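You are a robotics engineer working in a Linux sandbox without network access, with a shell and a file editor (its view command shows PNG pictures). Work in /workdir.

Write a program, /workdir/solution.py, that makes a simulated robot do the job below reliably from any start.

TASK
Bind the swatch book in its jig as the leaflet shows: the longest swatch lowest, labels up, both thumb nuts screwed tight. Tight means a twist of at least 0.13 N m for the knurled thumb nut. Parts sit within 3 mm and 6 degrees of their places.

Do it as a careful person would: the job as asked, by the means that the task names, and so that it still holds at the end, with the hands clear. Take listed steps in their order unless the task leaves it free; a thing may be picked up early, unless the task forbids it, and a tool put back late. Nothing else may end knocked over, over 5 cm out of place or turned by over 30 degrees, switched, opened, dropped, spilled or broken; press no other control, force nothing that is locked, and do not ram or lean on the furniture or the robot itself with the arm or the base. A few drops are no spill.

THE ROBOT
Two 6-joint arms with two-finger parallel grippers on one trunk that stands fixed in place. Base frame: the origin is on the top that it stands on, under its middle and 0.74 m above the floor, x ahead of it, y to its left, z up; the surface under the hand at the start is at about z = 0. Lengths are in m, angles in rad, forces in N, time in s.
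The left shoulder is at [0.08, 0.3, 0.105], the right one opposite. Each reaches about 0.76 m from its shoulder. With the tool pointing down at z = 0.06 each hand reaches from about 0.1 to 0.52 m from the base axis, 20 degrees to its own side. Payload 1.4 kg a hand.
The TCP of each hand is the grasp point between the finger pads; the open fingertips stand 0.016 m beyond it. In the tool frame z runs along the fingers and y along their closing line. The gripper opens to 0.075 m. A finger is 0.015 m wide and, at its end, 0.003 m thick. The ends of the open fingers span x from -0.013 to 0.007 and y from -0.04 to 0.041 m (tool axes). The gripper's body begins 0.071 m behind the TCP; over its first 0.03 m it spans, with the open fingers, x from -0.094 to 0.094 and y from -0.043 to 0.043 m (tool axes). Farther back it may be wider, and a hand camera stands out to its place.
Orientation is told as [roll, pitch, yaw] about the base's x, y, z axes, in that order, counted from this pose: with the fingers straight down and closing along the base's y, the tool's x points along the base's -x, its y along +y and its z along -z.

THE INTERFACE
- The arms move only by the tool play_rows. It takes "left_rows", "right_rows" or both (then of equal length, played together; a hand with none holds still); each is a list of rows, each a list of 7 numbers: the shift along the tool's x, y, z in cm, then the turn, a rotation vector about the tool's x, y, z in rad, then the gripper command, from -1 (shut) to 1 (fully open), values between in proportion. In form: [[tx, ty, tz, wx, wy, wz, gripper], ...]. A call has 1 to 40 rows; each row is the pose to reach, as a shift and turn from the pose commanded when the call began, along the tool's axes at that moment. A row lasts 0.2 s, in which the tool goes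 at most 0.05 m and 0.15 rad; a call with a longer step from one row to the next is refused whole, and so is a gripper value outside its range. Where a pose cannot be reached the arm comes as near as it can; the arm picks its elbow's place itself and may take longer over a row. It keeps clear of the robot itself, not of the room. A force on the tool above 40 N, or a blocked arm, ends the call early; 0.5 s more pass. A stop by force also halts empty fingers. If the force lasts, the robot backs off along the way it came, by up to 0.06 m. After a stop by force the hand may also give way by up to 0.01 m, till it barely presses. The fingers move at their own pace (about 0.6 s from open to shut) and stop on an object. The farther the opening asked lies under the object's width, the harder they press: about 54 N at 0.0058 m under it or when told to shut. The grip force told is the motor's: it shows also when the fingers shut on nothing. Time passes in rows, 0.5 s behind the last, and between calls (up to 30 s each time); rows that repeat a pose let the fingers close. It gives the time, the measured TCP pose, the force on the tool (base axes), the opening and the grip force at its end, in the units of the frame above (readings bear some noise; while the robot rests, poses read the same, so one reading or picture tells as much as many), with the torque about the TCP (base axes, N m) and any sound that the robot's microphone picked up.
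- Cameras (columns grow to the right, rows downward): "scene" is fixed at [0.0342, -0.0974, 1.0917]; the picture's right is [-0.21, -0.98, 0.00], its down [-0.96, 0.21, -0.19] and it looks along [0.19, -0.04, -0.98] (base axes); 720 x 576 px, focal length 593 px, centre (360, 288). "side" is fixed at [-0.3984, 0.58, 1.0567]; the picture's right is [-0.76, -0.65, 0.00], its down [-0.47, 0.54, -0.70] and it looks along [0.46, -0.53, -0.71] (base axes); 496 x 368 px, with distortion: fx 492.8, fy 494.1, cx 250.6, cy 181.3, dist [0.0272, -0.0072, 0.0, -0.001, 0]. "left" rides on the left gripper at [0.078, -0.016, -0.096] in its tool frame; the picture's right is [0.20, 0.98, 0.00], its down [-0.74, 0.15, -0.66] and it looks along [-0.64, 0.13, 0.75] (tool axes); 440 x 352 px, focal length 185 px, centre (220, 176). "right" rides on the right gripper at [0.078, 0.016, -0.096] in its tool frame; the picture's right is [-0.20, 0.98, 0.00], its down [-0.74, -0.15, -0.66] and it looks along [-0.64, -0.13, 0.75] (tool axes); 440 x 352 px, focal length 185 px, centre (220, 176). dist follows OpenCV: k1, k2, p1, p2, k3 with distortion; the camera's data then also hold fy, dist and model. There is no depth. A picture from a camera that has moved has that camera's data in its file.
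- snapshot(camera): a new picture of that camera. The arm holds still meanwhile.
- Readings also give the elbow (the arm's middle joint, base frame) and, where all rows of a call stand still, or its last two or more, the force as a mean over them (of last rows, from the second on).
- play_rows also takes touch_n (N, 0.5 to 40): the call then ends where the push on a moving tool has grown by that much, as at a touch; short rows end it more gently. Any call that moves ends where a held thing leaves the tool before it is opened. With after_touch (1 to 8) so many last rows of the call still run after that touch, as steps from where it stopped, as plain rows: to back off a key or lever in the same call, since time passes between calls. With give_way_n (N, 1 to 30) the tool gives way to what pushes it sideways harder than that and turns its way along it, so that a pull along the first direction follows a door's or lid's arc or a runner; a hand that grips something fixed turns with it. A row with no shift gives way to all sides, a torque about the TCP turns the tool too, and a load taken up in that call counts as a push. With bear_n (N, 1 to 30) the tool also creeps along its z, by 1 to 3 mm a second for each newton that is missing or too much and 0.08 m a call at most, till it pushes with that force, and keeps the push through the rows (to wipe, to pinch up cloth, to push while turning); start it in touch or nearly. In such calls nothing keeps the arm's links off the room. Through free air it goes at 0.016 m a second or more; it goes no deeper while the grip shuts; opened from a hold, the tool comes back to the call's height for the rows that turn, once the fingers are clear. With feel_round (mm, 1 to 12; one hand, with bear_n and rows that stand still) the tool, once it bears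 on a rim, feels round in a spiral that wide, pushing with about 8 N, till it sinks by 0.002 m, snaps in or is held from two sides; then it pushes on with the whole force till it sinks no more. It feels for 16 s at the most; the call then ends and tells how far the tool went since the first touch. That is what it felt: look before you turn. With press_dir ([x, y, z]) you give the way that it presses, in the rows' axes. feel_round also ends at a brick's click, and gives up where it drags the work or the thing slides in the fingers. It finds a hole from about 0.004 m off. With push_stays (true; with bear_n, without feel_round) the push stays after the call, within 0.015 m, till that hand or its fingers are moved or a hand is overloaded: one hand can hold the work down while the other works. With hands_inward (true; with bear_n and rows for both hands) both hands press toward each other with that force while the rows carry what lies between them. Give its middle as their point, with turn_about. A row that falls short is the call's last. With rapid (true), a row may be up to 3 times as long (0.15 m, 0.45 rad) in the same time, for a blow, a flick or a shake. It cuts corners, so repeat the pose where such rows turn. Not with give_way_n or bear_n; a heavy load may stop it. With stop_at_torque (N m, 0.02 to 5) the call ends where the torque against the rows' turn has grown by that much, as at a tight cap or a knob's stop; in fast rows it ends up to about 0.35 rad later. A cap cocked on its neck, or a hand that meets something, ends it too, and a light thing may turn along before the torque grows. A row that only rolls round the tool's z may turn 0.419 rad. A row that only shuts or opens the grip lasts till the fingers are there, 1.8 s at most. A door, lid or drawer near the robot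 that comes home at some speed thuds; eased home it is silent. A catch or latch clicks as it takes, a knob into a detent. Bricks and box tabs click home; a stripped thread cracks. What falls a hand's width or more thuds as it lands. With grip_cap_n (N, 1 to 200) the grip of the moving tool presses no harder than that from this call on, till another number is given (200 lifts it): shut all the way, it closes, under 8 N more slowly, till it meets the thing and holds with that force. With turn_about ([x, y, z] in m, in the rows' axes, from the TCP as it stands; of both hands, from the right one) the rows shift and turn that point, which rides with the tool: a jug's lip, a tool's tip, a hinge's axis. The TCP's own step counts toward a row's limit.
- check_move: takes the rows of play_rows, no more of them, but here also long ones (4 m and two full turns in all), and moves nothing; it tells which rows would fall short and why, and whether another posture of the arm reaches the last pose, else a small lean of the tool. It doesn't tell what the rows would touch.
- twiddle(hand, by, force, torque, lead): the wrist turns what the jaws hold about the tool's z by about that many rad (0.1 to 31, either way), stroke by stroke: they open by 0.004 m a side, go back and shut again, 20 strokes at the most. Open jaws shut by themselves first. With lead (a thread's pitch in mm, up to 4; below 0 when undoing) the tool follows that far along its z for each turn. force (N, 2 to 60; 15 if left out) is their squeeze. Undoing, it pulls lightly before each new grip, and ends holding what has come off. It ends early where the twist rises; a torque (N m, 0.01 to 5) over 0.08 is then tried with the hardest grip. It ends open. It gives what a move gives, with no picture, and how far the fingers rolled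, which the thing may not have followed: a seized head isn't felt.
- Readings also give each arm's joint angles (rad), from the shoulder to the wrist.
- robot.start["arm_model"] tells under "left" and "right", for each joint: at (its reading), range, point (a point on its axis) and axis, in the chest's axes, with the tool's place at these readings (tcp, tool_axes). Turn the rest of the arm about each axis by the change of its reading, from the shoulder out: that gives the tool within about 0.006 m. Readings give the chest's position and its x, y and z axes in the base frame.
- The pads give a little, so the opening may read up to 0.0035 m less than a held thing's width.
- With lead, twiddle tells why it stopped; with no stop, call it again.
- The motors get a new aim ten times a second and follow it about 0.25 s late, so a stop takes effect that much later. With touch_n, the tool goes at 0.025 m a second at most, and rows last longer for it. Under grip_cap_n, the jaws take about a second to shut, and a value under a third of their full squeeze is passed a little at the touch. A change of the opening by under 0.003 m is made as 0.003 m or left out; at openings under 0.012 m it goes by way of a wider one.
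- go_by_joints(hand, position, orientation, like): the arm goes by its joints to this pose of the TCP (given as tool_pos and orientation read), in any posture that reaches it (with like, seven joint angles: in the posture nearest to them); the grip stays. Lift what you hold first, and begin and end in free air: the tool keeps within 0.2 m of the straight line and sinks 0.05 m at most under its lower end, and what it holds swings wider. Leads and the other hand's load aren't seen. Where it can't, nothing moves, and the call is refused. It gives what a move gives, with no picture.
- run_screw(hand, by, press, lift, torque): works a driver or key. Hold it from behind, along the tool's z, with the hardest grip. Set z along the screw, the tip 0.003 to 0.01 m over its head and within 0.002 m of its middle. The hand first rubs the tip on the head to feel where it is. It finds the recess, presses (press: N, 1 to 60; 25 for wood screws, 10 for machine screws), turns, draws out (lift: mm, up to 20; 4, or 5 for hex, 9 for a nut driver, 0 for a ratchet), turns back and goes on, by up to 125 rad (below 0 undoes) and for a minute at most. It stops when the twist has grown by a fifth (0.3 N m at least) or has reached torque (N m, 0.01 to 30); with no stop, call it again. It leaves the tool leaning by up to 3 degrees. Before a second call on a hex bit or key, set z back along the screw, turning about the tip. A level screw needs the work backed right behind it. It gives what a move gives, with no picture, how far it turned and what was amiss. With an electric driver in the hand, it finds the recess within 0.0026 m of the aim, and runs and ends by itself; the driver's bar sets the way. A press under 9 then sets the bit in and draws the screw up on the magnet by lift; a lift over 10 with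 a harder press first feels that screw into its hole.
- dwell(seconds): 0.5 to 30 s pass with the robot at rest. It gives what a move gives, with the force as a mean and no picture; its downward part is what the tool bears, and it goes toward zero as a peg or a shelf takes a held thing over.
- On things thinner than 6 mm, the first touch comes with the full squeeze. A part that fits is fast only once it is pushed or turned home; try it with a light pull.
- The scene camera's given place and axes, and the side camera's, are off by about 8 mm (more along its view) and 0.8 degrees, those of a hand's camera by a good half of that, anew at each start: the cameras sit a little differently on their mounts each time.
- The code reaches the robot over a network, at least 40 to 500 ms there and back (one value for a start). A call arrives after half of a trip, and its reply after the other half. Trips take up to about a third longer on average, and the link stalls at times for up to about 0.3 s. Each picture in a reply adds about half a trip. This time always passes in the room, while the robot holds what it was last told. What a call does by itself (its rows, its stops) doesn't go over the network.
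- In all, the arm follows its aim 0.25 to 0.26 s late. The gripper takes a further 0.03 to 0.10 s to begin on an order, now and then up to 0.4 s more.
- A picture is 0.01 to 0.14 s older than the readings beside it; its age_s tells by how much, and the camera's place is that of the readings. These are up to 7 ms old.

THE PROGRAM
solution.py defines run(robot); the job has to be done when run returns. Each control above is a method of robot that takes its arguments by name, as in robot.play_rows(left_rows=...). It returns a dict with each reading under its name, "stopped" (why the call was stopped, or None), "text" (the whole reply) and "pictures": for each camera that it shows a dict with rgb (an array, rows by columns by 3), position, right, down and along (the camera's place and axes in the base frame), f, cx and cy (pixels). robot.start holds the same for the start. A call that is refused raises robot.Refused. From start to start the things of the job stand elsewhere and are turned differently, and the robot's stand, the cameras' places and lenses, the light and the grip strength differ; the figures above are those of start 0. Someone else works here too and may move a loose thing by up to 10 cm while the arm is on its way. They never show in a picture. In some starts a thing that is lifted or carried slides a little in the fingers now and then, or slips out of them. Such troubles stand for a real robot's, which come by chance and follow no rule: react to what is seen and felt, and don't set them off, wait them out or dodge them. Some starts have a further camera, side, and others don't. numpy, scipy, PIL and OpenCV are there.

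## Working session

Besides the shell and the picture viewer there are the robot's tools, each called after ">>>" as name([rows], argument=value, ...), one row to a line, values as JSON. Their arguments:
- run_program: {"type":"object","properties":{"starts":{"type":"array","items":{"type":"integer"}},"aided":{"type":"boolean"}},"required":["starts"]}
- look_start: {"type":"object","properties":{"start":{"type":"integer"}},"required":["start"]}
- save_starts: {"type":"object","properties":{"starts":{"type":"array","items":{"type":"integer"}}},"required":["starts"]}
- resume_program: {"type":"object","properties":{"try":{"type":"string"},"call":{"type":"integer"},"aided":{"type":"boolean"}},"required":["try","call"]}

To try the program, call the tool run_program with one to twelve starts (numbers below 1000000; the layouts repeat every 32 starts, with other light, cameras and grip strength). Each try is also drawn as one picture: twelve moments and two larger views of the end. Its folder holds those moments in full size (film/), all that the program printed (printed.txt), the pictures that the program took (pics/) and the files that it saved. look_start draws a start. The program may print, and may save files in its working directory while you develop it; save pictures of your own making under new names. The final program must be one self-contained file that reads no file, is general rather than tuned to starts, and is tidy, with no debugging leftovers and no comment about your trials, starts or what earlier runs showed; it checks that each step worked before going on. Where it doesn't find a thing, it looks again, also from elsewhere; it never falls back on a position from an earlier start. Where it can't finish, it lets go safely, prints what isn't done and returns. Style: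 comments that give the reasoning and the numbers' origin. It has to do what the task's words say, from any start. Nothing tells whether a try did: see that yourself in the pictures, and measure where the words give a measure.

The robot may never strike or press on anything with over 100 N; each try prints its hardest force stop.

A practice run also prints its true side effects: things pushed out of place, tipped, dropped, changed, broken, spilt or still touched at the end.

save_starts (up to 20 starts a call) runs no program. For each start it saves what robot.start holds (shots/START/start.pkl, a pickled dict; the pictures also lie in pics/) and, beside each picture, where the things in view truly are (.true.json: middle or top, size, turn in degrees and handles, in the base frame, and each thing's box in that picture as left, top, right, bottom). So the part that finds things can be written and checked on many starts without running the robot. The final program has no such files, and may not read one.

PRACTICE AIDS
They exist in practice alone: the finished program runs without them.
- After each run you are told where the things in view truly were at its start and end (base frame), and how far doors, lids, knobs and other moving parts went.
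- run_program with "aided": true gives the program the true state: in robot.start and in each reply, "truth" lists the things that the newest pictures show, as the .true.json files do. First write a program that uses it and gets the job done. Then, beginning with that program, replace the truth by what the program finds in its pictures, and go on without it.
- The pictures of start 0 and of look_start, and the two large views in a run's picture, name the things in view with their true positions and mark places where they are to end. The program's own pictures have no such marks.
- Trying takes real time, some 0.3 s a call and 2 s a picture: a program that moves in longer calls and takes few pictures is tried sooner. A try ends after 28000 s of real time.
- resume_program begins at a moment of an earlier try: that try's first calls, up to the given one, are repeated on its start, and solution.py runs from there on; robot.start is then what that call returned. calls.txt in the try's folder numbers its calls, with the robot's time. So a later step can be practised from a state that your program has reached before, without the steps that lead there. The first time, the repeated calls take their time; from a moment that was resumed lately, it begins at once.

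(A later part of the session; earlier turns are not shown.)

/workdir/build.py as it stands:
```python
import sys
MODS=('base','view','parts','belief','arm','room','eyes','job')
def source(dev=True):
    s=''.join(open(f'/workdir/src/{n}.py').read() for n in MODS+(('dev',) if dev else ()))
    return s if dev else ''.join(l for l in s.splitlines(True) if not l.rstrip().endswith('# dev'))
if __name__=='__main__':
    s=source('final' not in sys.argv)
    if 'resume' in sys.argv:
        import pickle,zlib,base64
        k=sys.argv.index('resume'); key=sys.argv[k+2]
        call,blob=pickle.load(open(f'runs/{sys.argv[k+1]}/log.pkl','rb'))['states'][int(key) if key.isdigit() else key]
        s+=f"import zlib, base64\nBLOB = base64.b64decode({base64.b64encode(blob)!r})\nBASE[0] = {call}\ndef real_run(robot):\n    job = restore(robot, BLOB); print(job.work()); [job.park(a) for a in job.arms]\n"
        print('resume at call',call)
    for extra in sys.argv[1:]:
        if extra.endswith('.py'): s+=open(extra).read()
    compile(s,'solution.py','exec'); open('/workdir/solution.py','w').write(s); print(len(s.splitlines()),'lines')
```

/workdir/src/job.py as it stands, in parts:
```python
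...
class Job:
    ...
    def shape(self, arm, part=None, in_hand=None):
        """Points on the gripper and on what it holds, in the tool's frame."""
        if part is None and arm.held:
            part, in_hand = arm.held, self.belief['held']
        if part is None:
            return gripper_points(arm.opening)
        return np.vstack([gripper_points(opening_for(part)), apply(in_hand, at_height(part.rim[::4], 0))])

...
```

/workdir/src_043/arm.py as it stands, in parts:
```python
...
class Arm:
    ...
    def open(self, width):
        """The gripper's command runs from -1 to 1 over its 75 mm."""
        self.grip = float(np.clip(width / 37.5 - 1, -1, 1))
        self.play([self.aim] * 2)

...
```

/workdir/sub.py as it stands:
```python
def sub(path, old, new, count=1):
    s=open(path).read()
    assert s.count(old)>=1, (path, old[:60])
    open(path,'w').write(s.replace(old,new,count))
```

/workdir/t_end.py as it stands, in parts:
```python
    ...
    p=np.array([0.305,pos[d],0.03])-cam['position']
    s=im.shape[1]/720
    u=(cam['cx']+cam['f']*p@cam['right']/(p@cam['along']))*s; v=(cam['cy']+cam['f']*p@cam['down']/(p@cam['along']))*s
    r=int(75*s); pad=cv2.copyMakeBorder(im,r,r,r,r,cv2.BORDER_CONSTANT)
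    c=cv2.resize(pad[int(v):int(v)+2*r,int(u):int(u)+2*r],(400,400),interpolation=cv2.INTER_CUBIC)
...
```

View /workdir/v/ends.png

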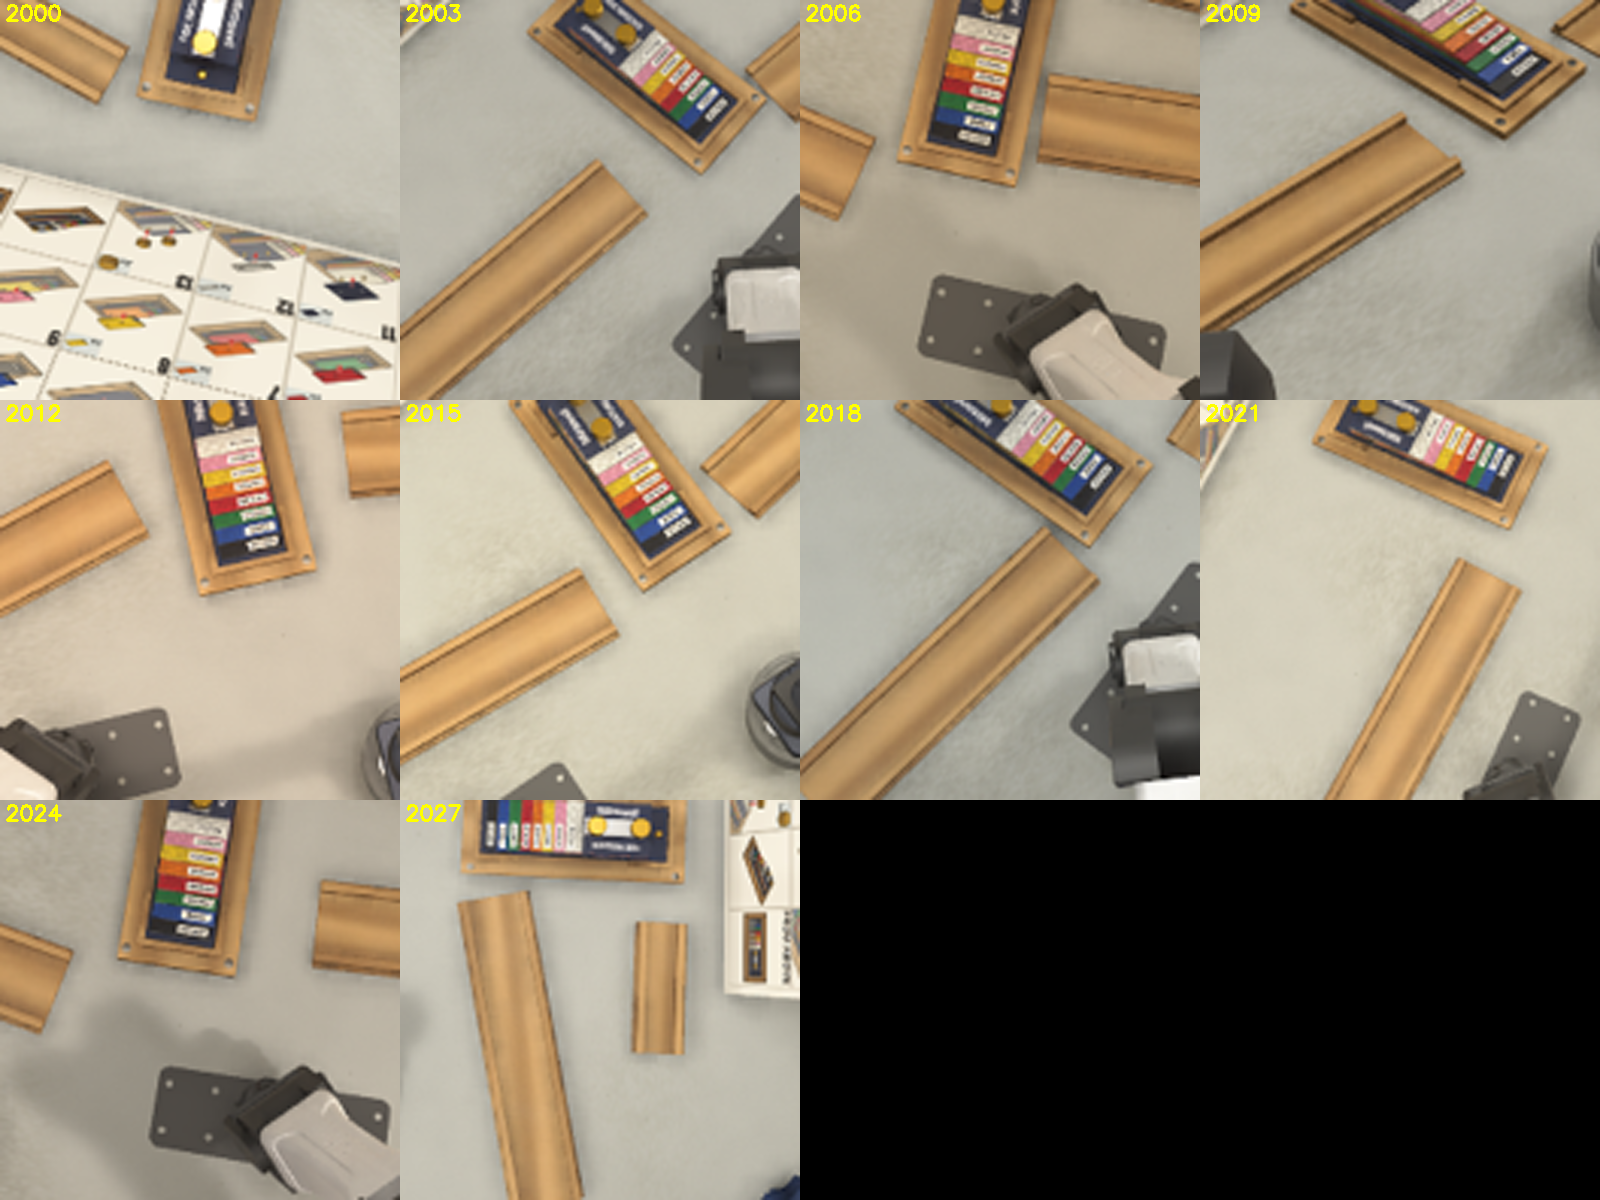

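```bash
cd /workdir && python - <<'E'
from sub import sub
sub('t_end.py',"s=im.shape[1]/720","s=400/576")
sub('t_end.py',"/(p@cam['along']))*s; v","/(p@cam['along']))*s+70; v")
sub('t_end.py',"r=int(75*s)","r=int(72*s)")
E
python t_end.py 043 -0.1 0.2 -0.2 -0.1 0.1 0 0.2 0 -0.2 0 >/dev/null
python - <<'E'
import glob,os,re
for d in sorted(glob.glob('/workdir/runs/043_*')):
    calls=[l.split() for l in open(d+'/calls.txt')]
    fs=sorted(glob.glob(d+'/pics/*.png'),key=lambda f:int(os.path.basename(f).split('_')[0]))
    fs=[f for f in fs if not os.path.basename(f).startswith('000')]
    snaps=[i for i,c in enumerate(calls) if c[3]=='snapshot']
    cam=dict(zip(snaps[::-1],[os.path.basename(f).split('_')[1][0] for f in fs[::-1]]))
    s=''.join({'play_rows':'.','go_by_joints':'G'}.get(c[3]) or cam.get(i,'?').replace('s','S') for i,c in enumerate(calls))
    print(d[-4:],s,'\n')
E
```

```text
2000 G...lG...rSSG....l.l....l.l.l...l....l.....l..............l...l...l........l...l.........l......l......l.....G....r.r....r.r.r..r....r......r......r..r.r....r.r.r.r..r....r..r..r......r.....SG....l.l.l.l..l...l...l...........G....r.r....r.r.r.r...r....r..r......r...SG....r...SG....r.r.r.r...r....r..r..r......r...G....l.l....l.l.l..l....l.....l......l...G....r.r....r.r.r..r....r..r.r......r..r.r.r..r.r..r....r...r......r....r.r....r.r.r.r..r....r...r...r......r..r.r..r.r.r..r...G.....r...SG....r.r....r...SG....r...........SG....r.r....r..r.r....r.r.r..........r.G.....r.r....r.r.r...r....r.r.r......r..r.r....r.r.r..r....r..r...r......r....r.r.....r.r....r.r.r..r....r......r...r...r..r..r.........r..........r........r........r.........r........r........r.............r....r.........r.r.....r.r....r.r.....SG....r.r.....r.r.....r.r.r..r......r.r.r...r..r....r.........r...........r.........r..........r.........r........r..........r...........r.........r....r...........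 

2003 G...lG...rSSSG....l.l.l.l...l....l...........l.l....l.l.l...l....l..l......l....l.l....l.l.l...l....l..l.l......l..l.l.l..l....l...l......l..l.l.l...l....l..l....l......l..l.l.l...l....l...l......l..l.l.l...l....l..l......l..l.l.l.l...l....l.........l..l......l..l.l.l.l..l....l.......l.l......l..l.l.l...l....l....l......l..l.l.l...l...l....l.l....l......l..l.l.l.l.l..l....l.l.l......l....l.l.....l.l.....l.l.l.l...l......l....l...l...l...l.........l........l.........l.........l.........l.........l..........l...........l.........SG....r.r.....SSG....r.r.r..r...r.............G....l.l.....l.l.....l.l.l.l...l.....l.l.l...l...l..l.........l.........l...........l.........l...........l..........l........l............l..........l....l............ 

2006 G...lG...rSSSG....l.l.l..l...l.....l............G....r.r....r.r.r.r.r.r...r....r....r.......r..r.r....r.r.r...r..G.......r...SG....r.r....r.r.r..r....r...r......r..r.r..r.r.r.r...r....r.....r......r....r.r..r.r.r...r....r.......r.....r......r..r.r..r.r.r...r....r.........r.....r......r..r.r.r...r...r....r..r....r......r..r.r.r..r....r.r.....r...r....r...r...r......r..r.r.r..r....r...r......r..r.r.....SG....r.r....r.r.r...r.....r......r......r..r.r..r.r.r..r....r...r.r......r..r.r.r..r....r.....r......r....r.r.....r.r....r.r.r..r....r.r.r...r...r..r.........r........r..........r........r........r........r.........r..............r.........r....r............SG..G..SlrG...G....r.r.....r.r.....r.r.r..r.....r..r...r...r...r.........r.........r..........r........r........r.........r........r............r..........r....r.......... 

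2009 G...lG...rSSG....r.r....r.r.r...r....r....r...r......r....r.r....r.r.r.r..r....r..r..r......r..r.r.r..r.r.r...r....r......r......r.....SG..G..SlrG..G..SlG...G....l.l....l.l.l.l.l...l....l....l......l......l...SG....r.r....r.r.r..r...r....r....r...r......r...SG..G..SlrG..G..SlrG..G..SlG...G....l.l....l.l.l..l....l...l.....l......l.....SG..G..SlrG...G....r.r....r.r.r..r....r....r......r..r.r.r..r....r...r......r...SG....r.r.r..r...r.........r.r.r...r....r..........r...r......r..r.r.r..r....r...r......r..r.r.r..r....r...........r...r...r.....r......r....r.r.....r.r.....r.r.r..r.....r....r.r...r..r...r.........r.........r.........r.........r........r........r.........r...........r..........r....r.........r.r.....r.r.....r.r.r.r...r.....r......r...r..........r...r.........r........r........r........r........r........r........r...........r.........r....r........... 

2012 G...lG...rSSG....l.l....l.l.l...l....l...l......l.....G....r.r....r.r.r..r....r.......r.............r......r.....G....l.l....l.l.l...l....l....l......l....l.l.l...l....l..l...l......l..l.l.l...l....l.....l......l..l.l.l...l....l.......l......l...SG....r.r.r...r...r...........G......l.l.l.l...l....l.l.l......l..l.l.l..l....l...l......l...G....r.r.....r.r.r.....r...r.....r.........r.......r......r...G....l.l....l.l.l..l....l..l......l...G....r.r....r.r.r.r..r....r........r......r......r.....SG....r.r.r.r...r...r...........G....l.l.....l.l.....l.l.l.l..l.....l....l...l...l..l.........l.........l........l........l........l........l........l............l...........l....l.........SG....r.r.r.r...r...r...........G....l.l.....l.l.....l.l.l...l...l.....l.l.l...l......l.........l........l.........l........l........l..........l...........l............l..........l....l......... 

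2015 G...lG...rSSSG....l.l.l.l...l...l...........l.l....l.l.l.l.l...l....l..l..l......l.....G....r.r....r.r.r.r..r....r....r.r......r.....G....l.l....l.l.l..l....l.....l....l......l....l.l.l.l...l....l...........l......l..l.l.l...l....l...l.l......l..l.l..l.l.l...l....l..l...l......l.....G....r.r....r.r.r..r....r.r...r......r....r.r.r...r....r.......r......r.....G....l.l....l.l.l...l....l...l.....l...l.l..l......l...G....r.r....r.r.r...r....r.....r......r..r.r.r.r.r..r....r.....r..r......r....r.r.....r.r....r.r.r..r.....r...r.r...r....r.........r........r........r........r........r........r........r...........r.........r....r.........r.r....r.r....r.r.r..r.....r.r.r...r...r........r........r........r........r........r........r.........r........r..........r........r.........r.......r.......r..........r..........r.......r........r........r........r........r........r........r........r........r..........r...r.......... 

2018 G...lG...rSSG....l.l....l.l.l...l....l.....l......l....l.l....l.l.l..l....l....l......l..l.l.l..l....l.....l....l......l....l.l.l.l.l...l....l..l......l..l.l.l.l...l....l....l......l..l.l.l...l....l.....l..l......l...SG....r.r.r..r...r...........G....l.l.l.l...l....l...l......l..l.l....l.l.l..l..l....l.....l......l...SG....r.r.r.r...r...r............G....l.l....l.l.....SG....l.l.l.l...l....l..l......l..l.l.l...l....l...l..l......l..l.l.l...l....l...l......l....l.l.....l.l....l.l.l..l....l....l...l...l..l.........l...........l...........l..........l..........l.........l.........l............l...........l....l..........SG....r.r.r.r..r...r............G....l.l.....l.l....l.l.l.l...l....l....l...l....l........l.........l.........l........l........l........l........l........l...........l.........l....l......... 

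2021 G...lG...rSSG....l.l....l.l.l.l...l....l.....l......l.....G....r.r....r.r.r..r....r.......r....r......r.....G....l.l....l.l.l..l....l..l....l......l....l.l.l...l....l........l......l.....G....r.r....r.r.r...r...G.....r...SG....l.l....l.l.l.l...l.....l......l......l...SG....l.l.l.l...l...l..........l.l.l...l....l.........l..l......l...G....r.r....r.r.r..r....r.........r..r......r....r.r.r...r....r.r......r...SG....r.r.r...r.....r...........r.r.r...r....r..........r......r..r.r.r..r....r.r.....r...r....r.....r......r....r.r.r..r....r.....r......r....r.r.....r.r....r.r.r...r....r.....r.r...r....r.......r.........r........r........r........r........r........r........r...........r.........r....r.........r.r.....r.r....r.r.r...r.....r...r...r...r...r.........r..........r.........r.........r...........r........r........r...........r.........r....r.......... 

2024 G...lG...rSSSG....l.l.l.l...l....l............G....r.r....r.r.r...r....r.....r.....r...r....r.......r...r..........r..........r.....r......r....r.r....r.r.r.r.r..r....r...r......r..r.r.r....r...r....r.......r.r......r.....SG....l.l.l...l...l............G....r.r.r.r...r....r.....r.r......r..r.r.r..r...r....r....r.r......r..r.r.r...r....r...r......r..r.r.r.r...r....r.......r......r....r.r.r..r....r.r..r......r...SG....r.r.r..r....r...........r.r.r...r....r.....r......r..r.r.r..r..r....r..r.r......r..r.r.r.r..r....r..r....r...r......r...r...r......r.....SG....r.r.r.r..r.....r...........r.r.....r.r....r.r.r...r.....r..r...r...r..r.........r..........r..........r.........r........r........r.........r...........r..........r....r.........r.r.....r.r....r.r.r...r....r.........r..r...r.r..r.........r...........r...........r........r.........r..........r...........r.............r.........r....r.......... 

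2027 G...lG...rSSSG....l.l.l.l...l....l............l.l....l.l.l...l...G.....l...SG....l.l.l..l....l...l...l......l.....G....r.r....r.r.r..r....r.......r...r......r......r.....G....l.l....l.l.l.l..l....l.l......l....l.l.l...l....l.l....l......l....l.l.l.l...l....l......l........l......l..l.l..l.l.l...l....l........l.........l...G....r.r....r.r.r..r....r....r...r...r........r...r..........r...r...r.r......r..r.r.r..r....r.....r.....r......r..r.r....r.r.r...r....r....r......r..r.r..r.r.r.r..r....r.......r..r..r......r..r.r.r...r..r....r........r.....r......r....r.r.....r.r....r.r.....SG....r.r.....r.r.....r.r.r.r...r......r..r...r...r..r..r.........r........r........r........r........r..........r........r.............r..........r....r.........r.r....r.r....r.r.r.r..r.....r.r.......r...r...r...r........r..........r..........r..........r.........r.......r........r........r........r........r........r.........r.......r........r.........r........r.........r........r..........r.........r........r........r........r........r..........r.........r........r........r........r..........r.........r.........r...r.......... 
```

View /workdir/v/ends.png

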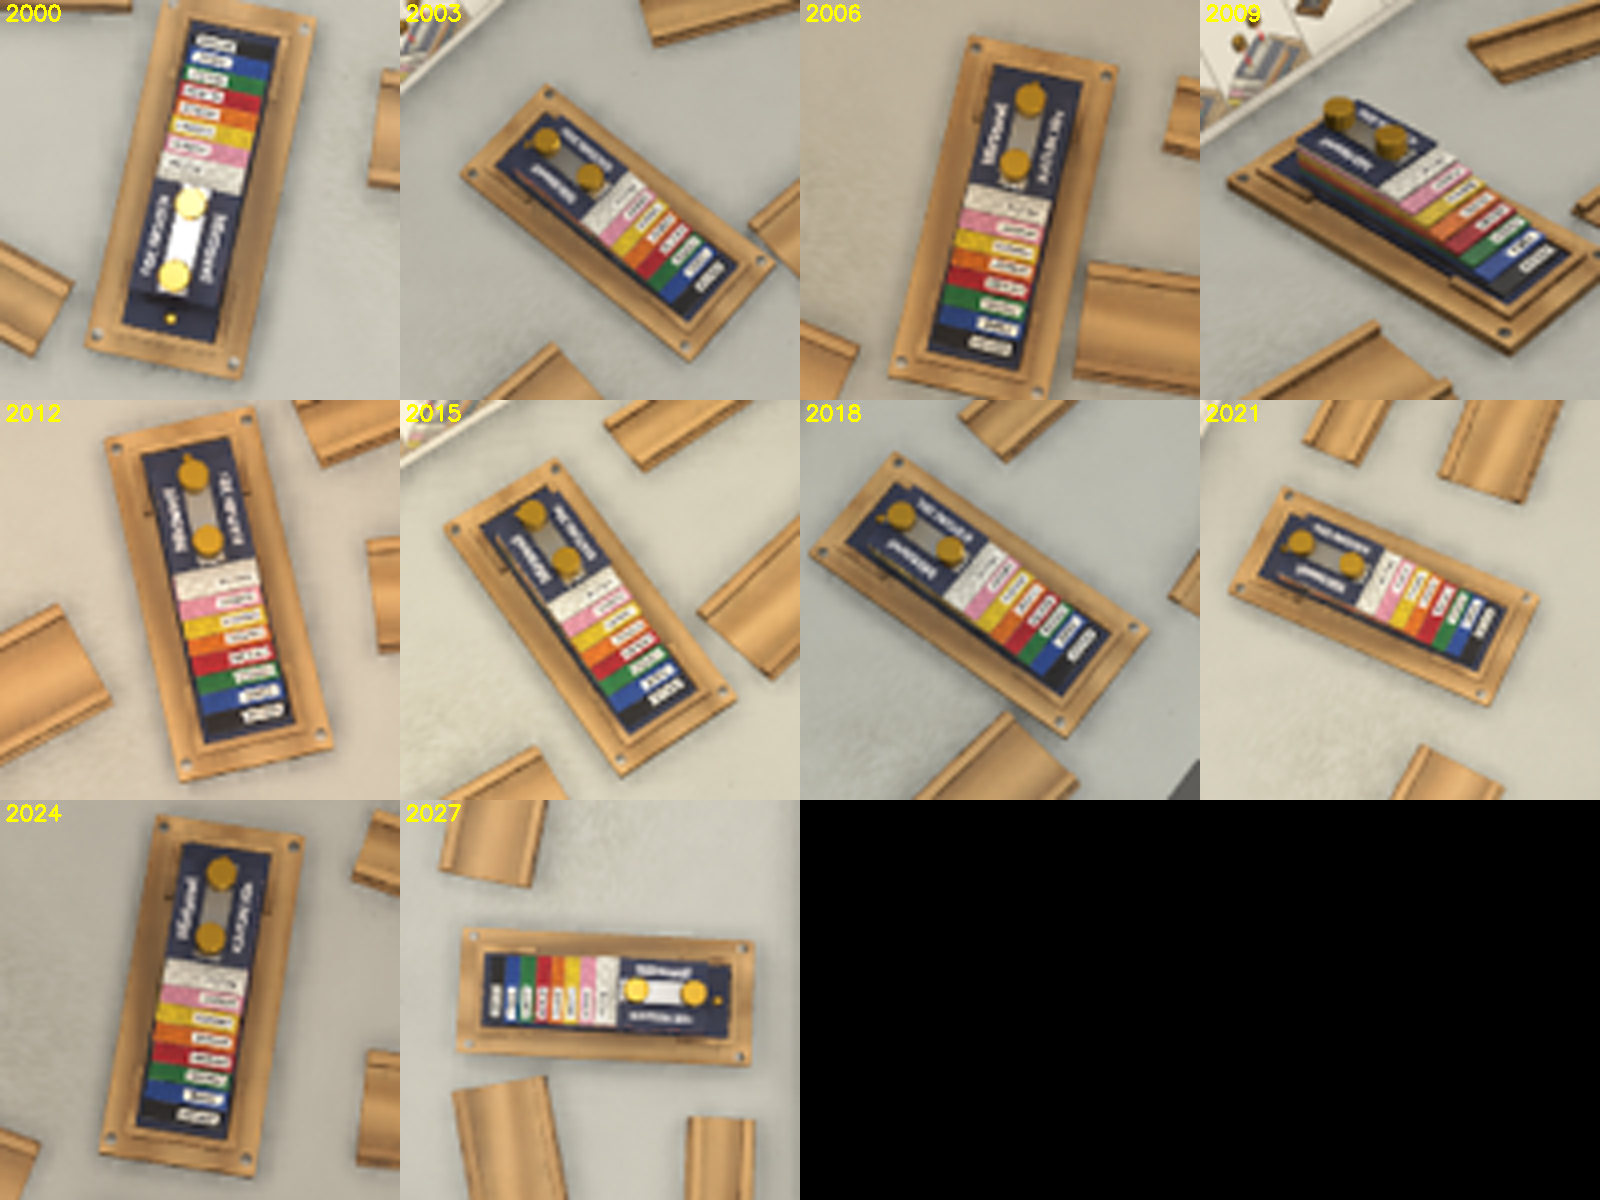

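```bash
cd /workdir && cat > t_events.py <<'E'
import glob,os,re,sys,cv2,numpy as np
rows=[]
for d in sorted(glob.glob(f'/workdir/runs/{sys.argv[1]}_*')):
    calls=[l.split() for l in open(d+'/calls.txt')]
    fs=sorted(glob.glob(d+'/pics/*.png'),key=lambda f:int(os.path.basename(f).split('_')[0]))
    fs=[f for f in fs if not os.path.basename(f).startswith('000')]
    snaps=[i for i,c in enumerate(calls) if c[3]=='snapshot']
    pic=dict(zip(snaps[::-1],fs[::-1]))
    s=''.join({'play_rows':'.','go_by_joints':'G'}.get(c[3]) or os.path.basename(pic[i]).split('_')[1][0].replace('s','S') for i,c in enumerate(calls))
    for m in re.finditer(r'([lr])\.+G\.+\1',s):
        g=s.index('G',m.start()); 
        if g<12: continue
        after=[i for i in snaps if i>g][:3]
        print(d[-4:],g+1,calls[g][1],s[g-15:g+20])
        ims=[]
        for i in [m.start()]+after:
            im=cv2.resize(cv2.imread(pic[i]),(400,320)); cv2.putText(im,f'{d[-4:]} {i+1}',(5,20),0,0.7,(0,255,255),2); ims.append(im)
        rows.append(np.hstack(ims))
cv2.imwrite('v/ev.png',np.vstack(rows))
E
python t_events.py 043
```

```text
2000 483 858.2 .r..r.r.r..r...G.....r...SG....r.r.
2000 568 1030.9 r.r..........r.G.....r.r....r.r.r..
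2006 114 230.8 ....r.r.r...r..G.......r...SG....r.
2021 212 392.9 ...r.r.r...r...G.....r...SG....l.l.
2027 66 133.7 ...l.l.l...l...G.....l...SG....l.l.
```

View /workdir/v/ev.png

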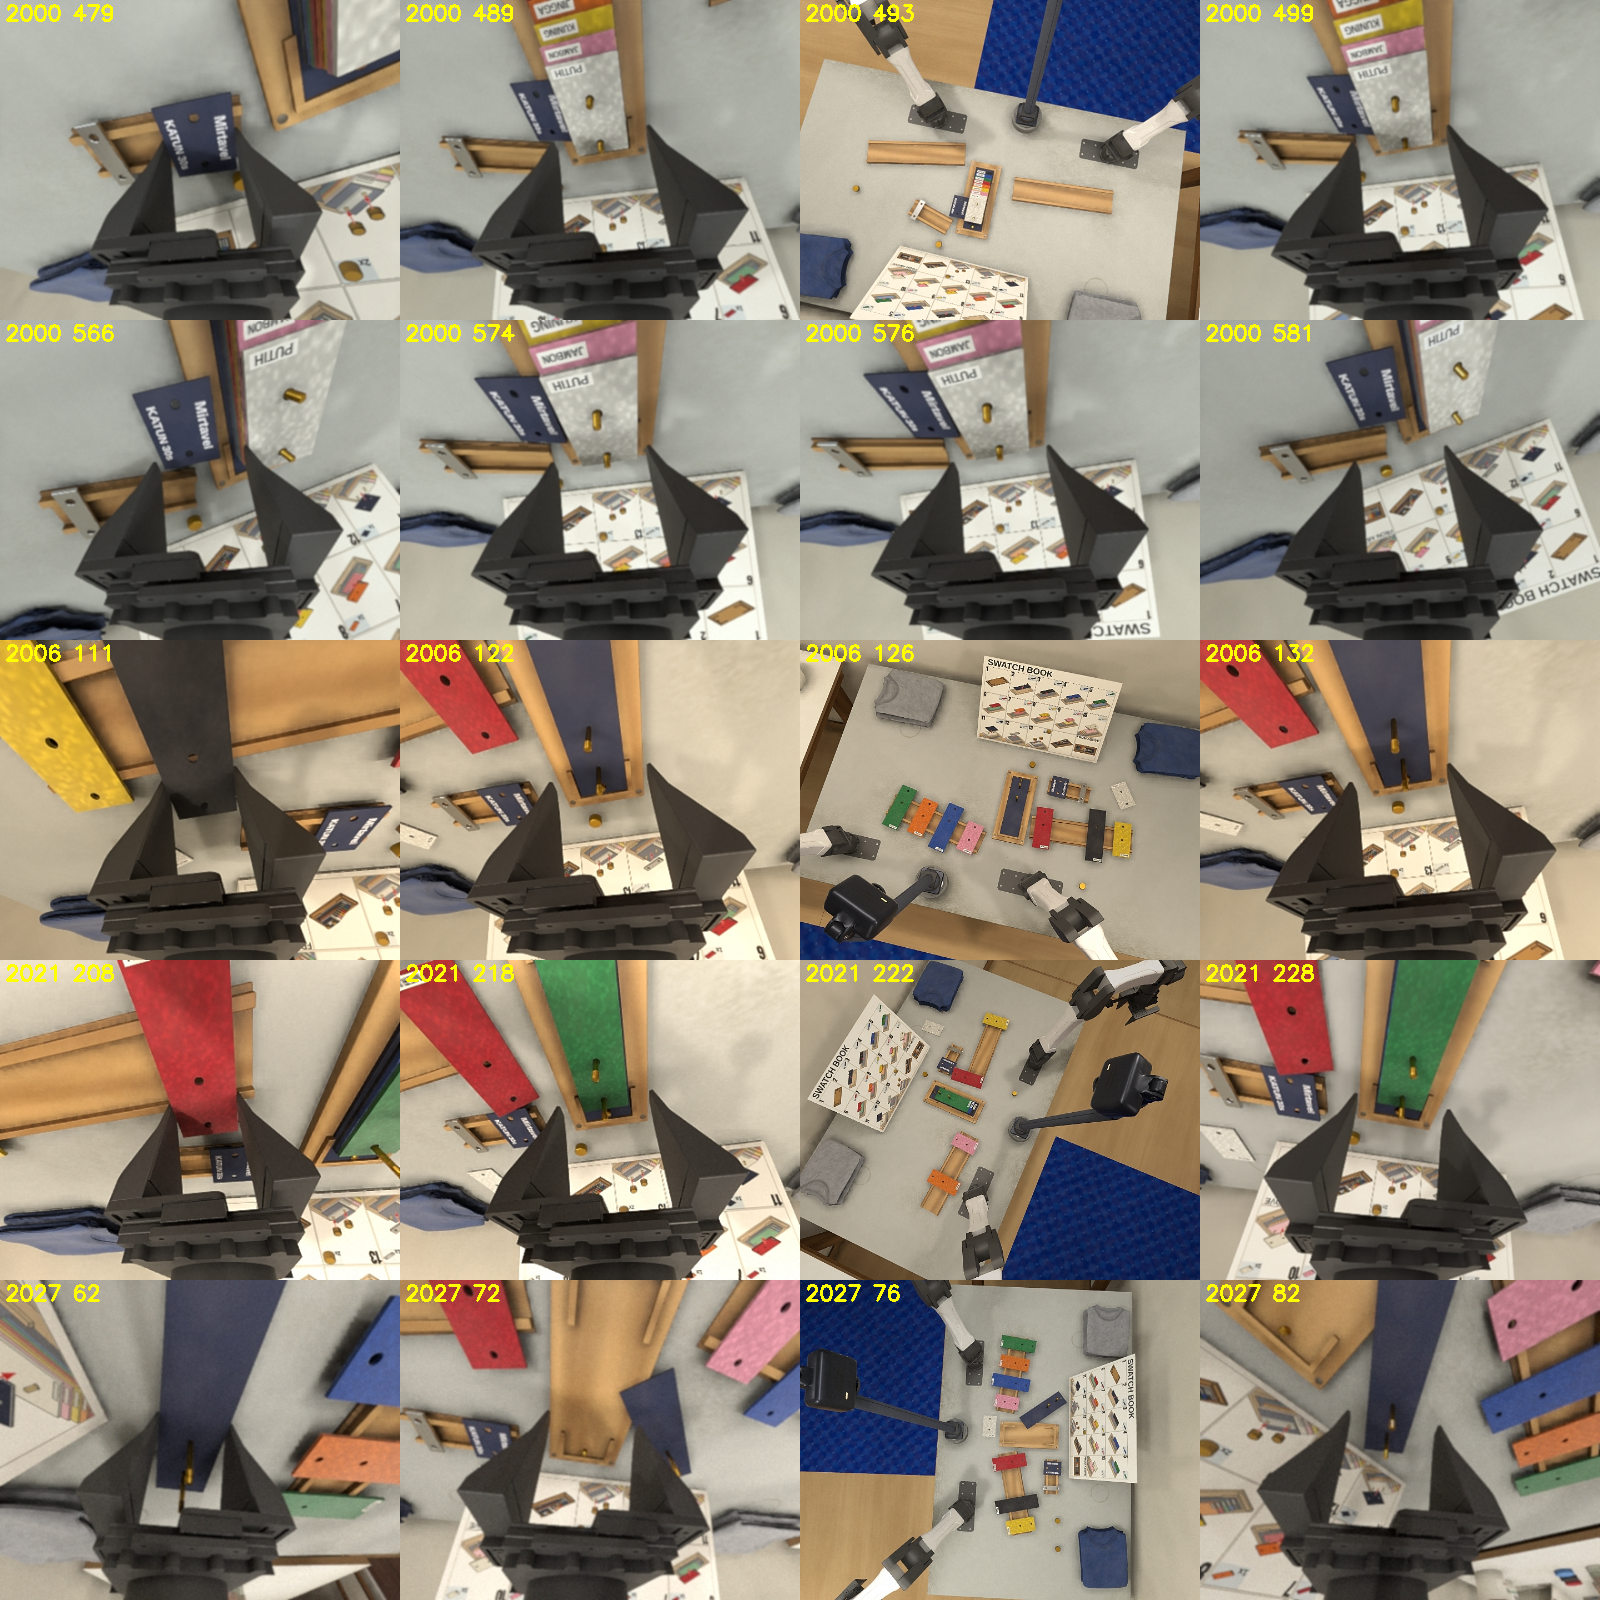

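```bash
cd /workdir && cmp solution.py final_043.py && python build.py
```

```text
2619 lines
```

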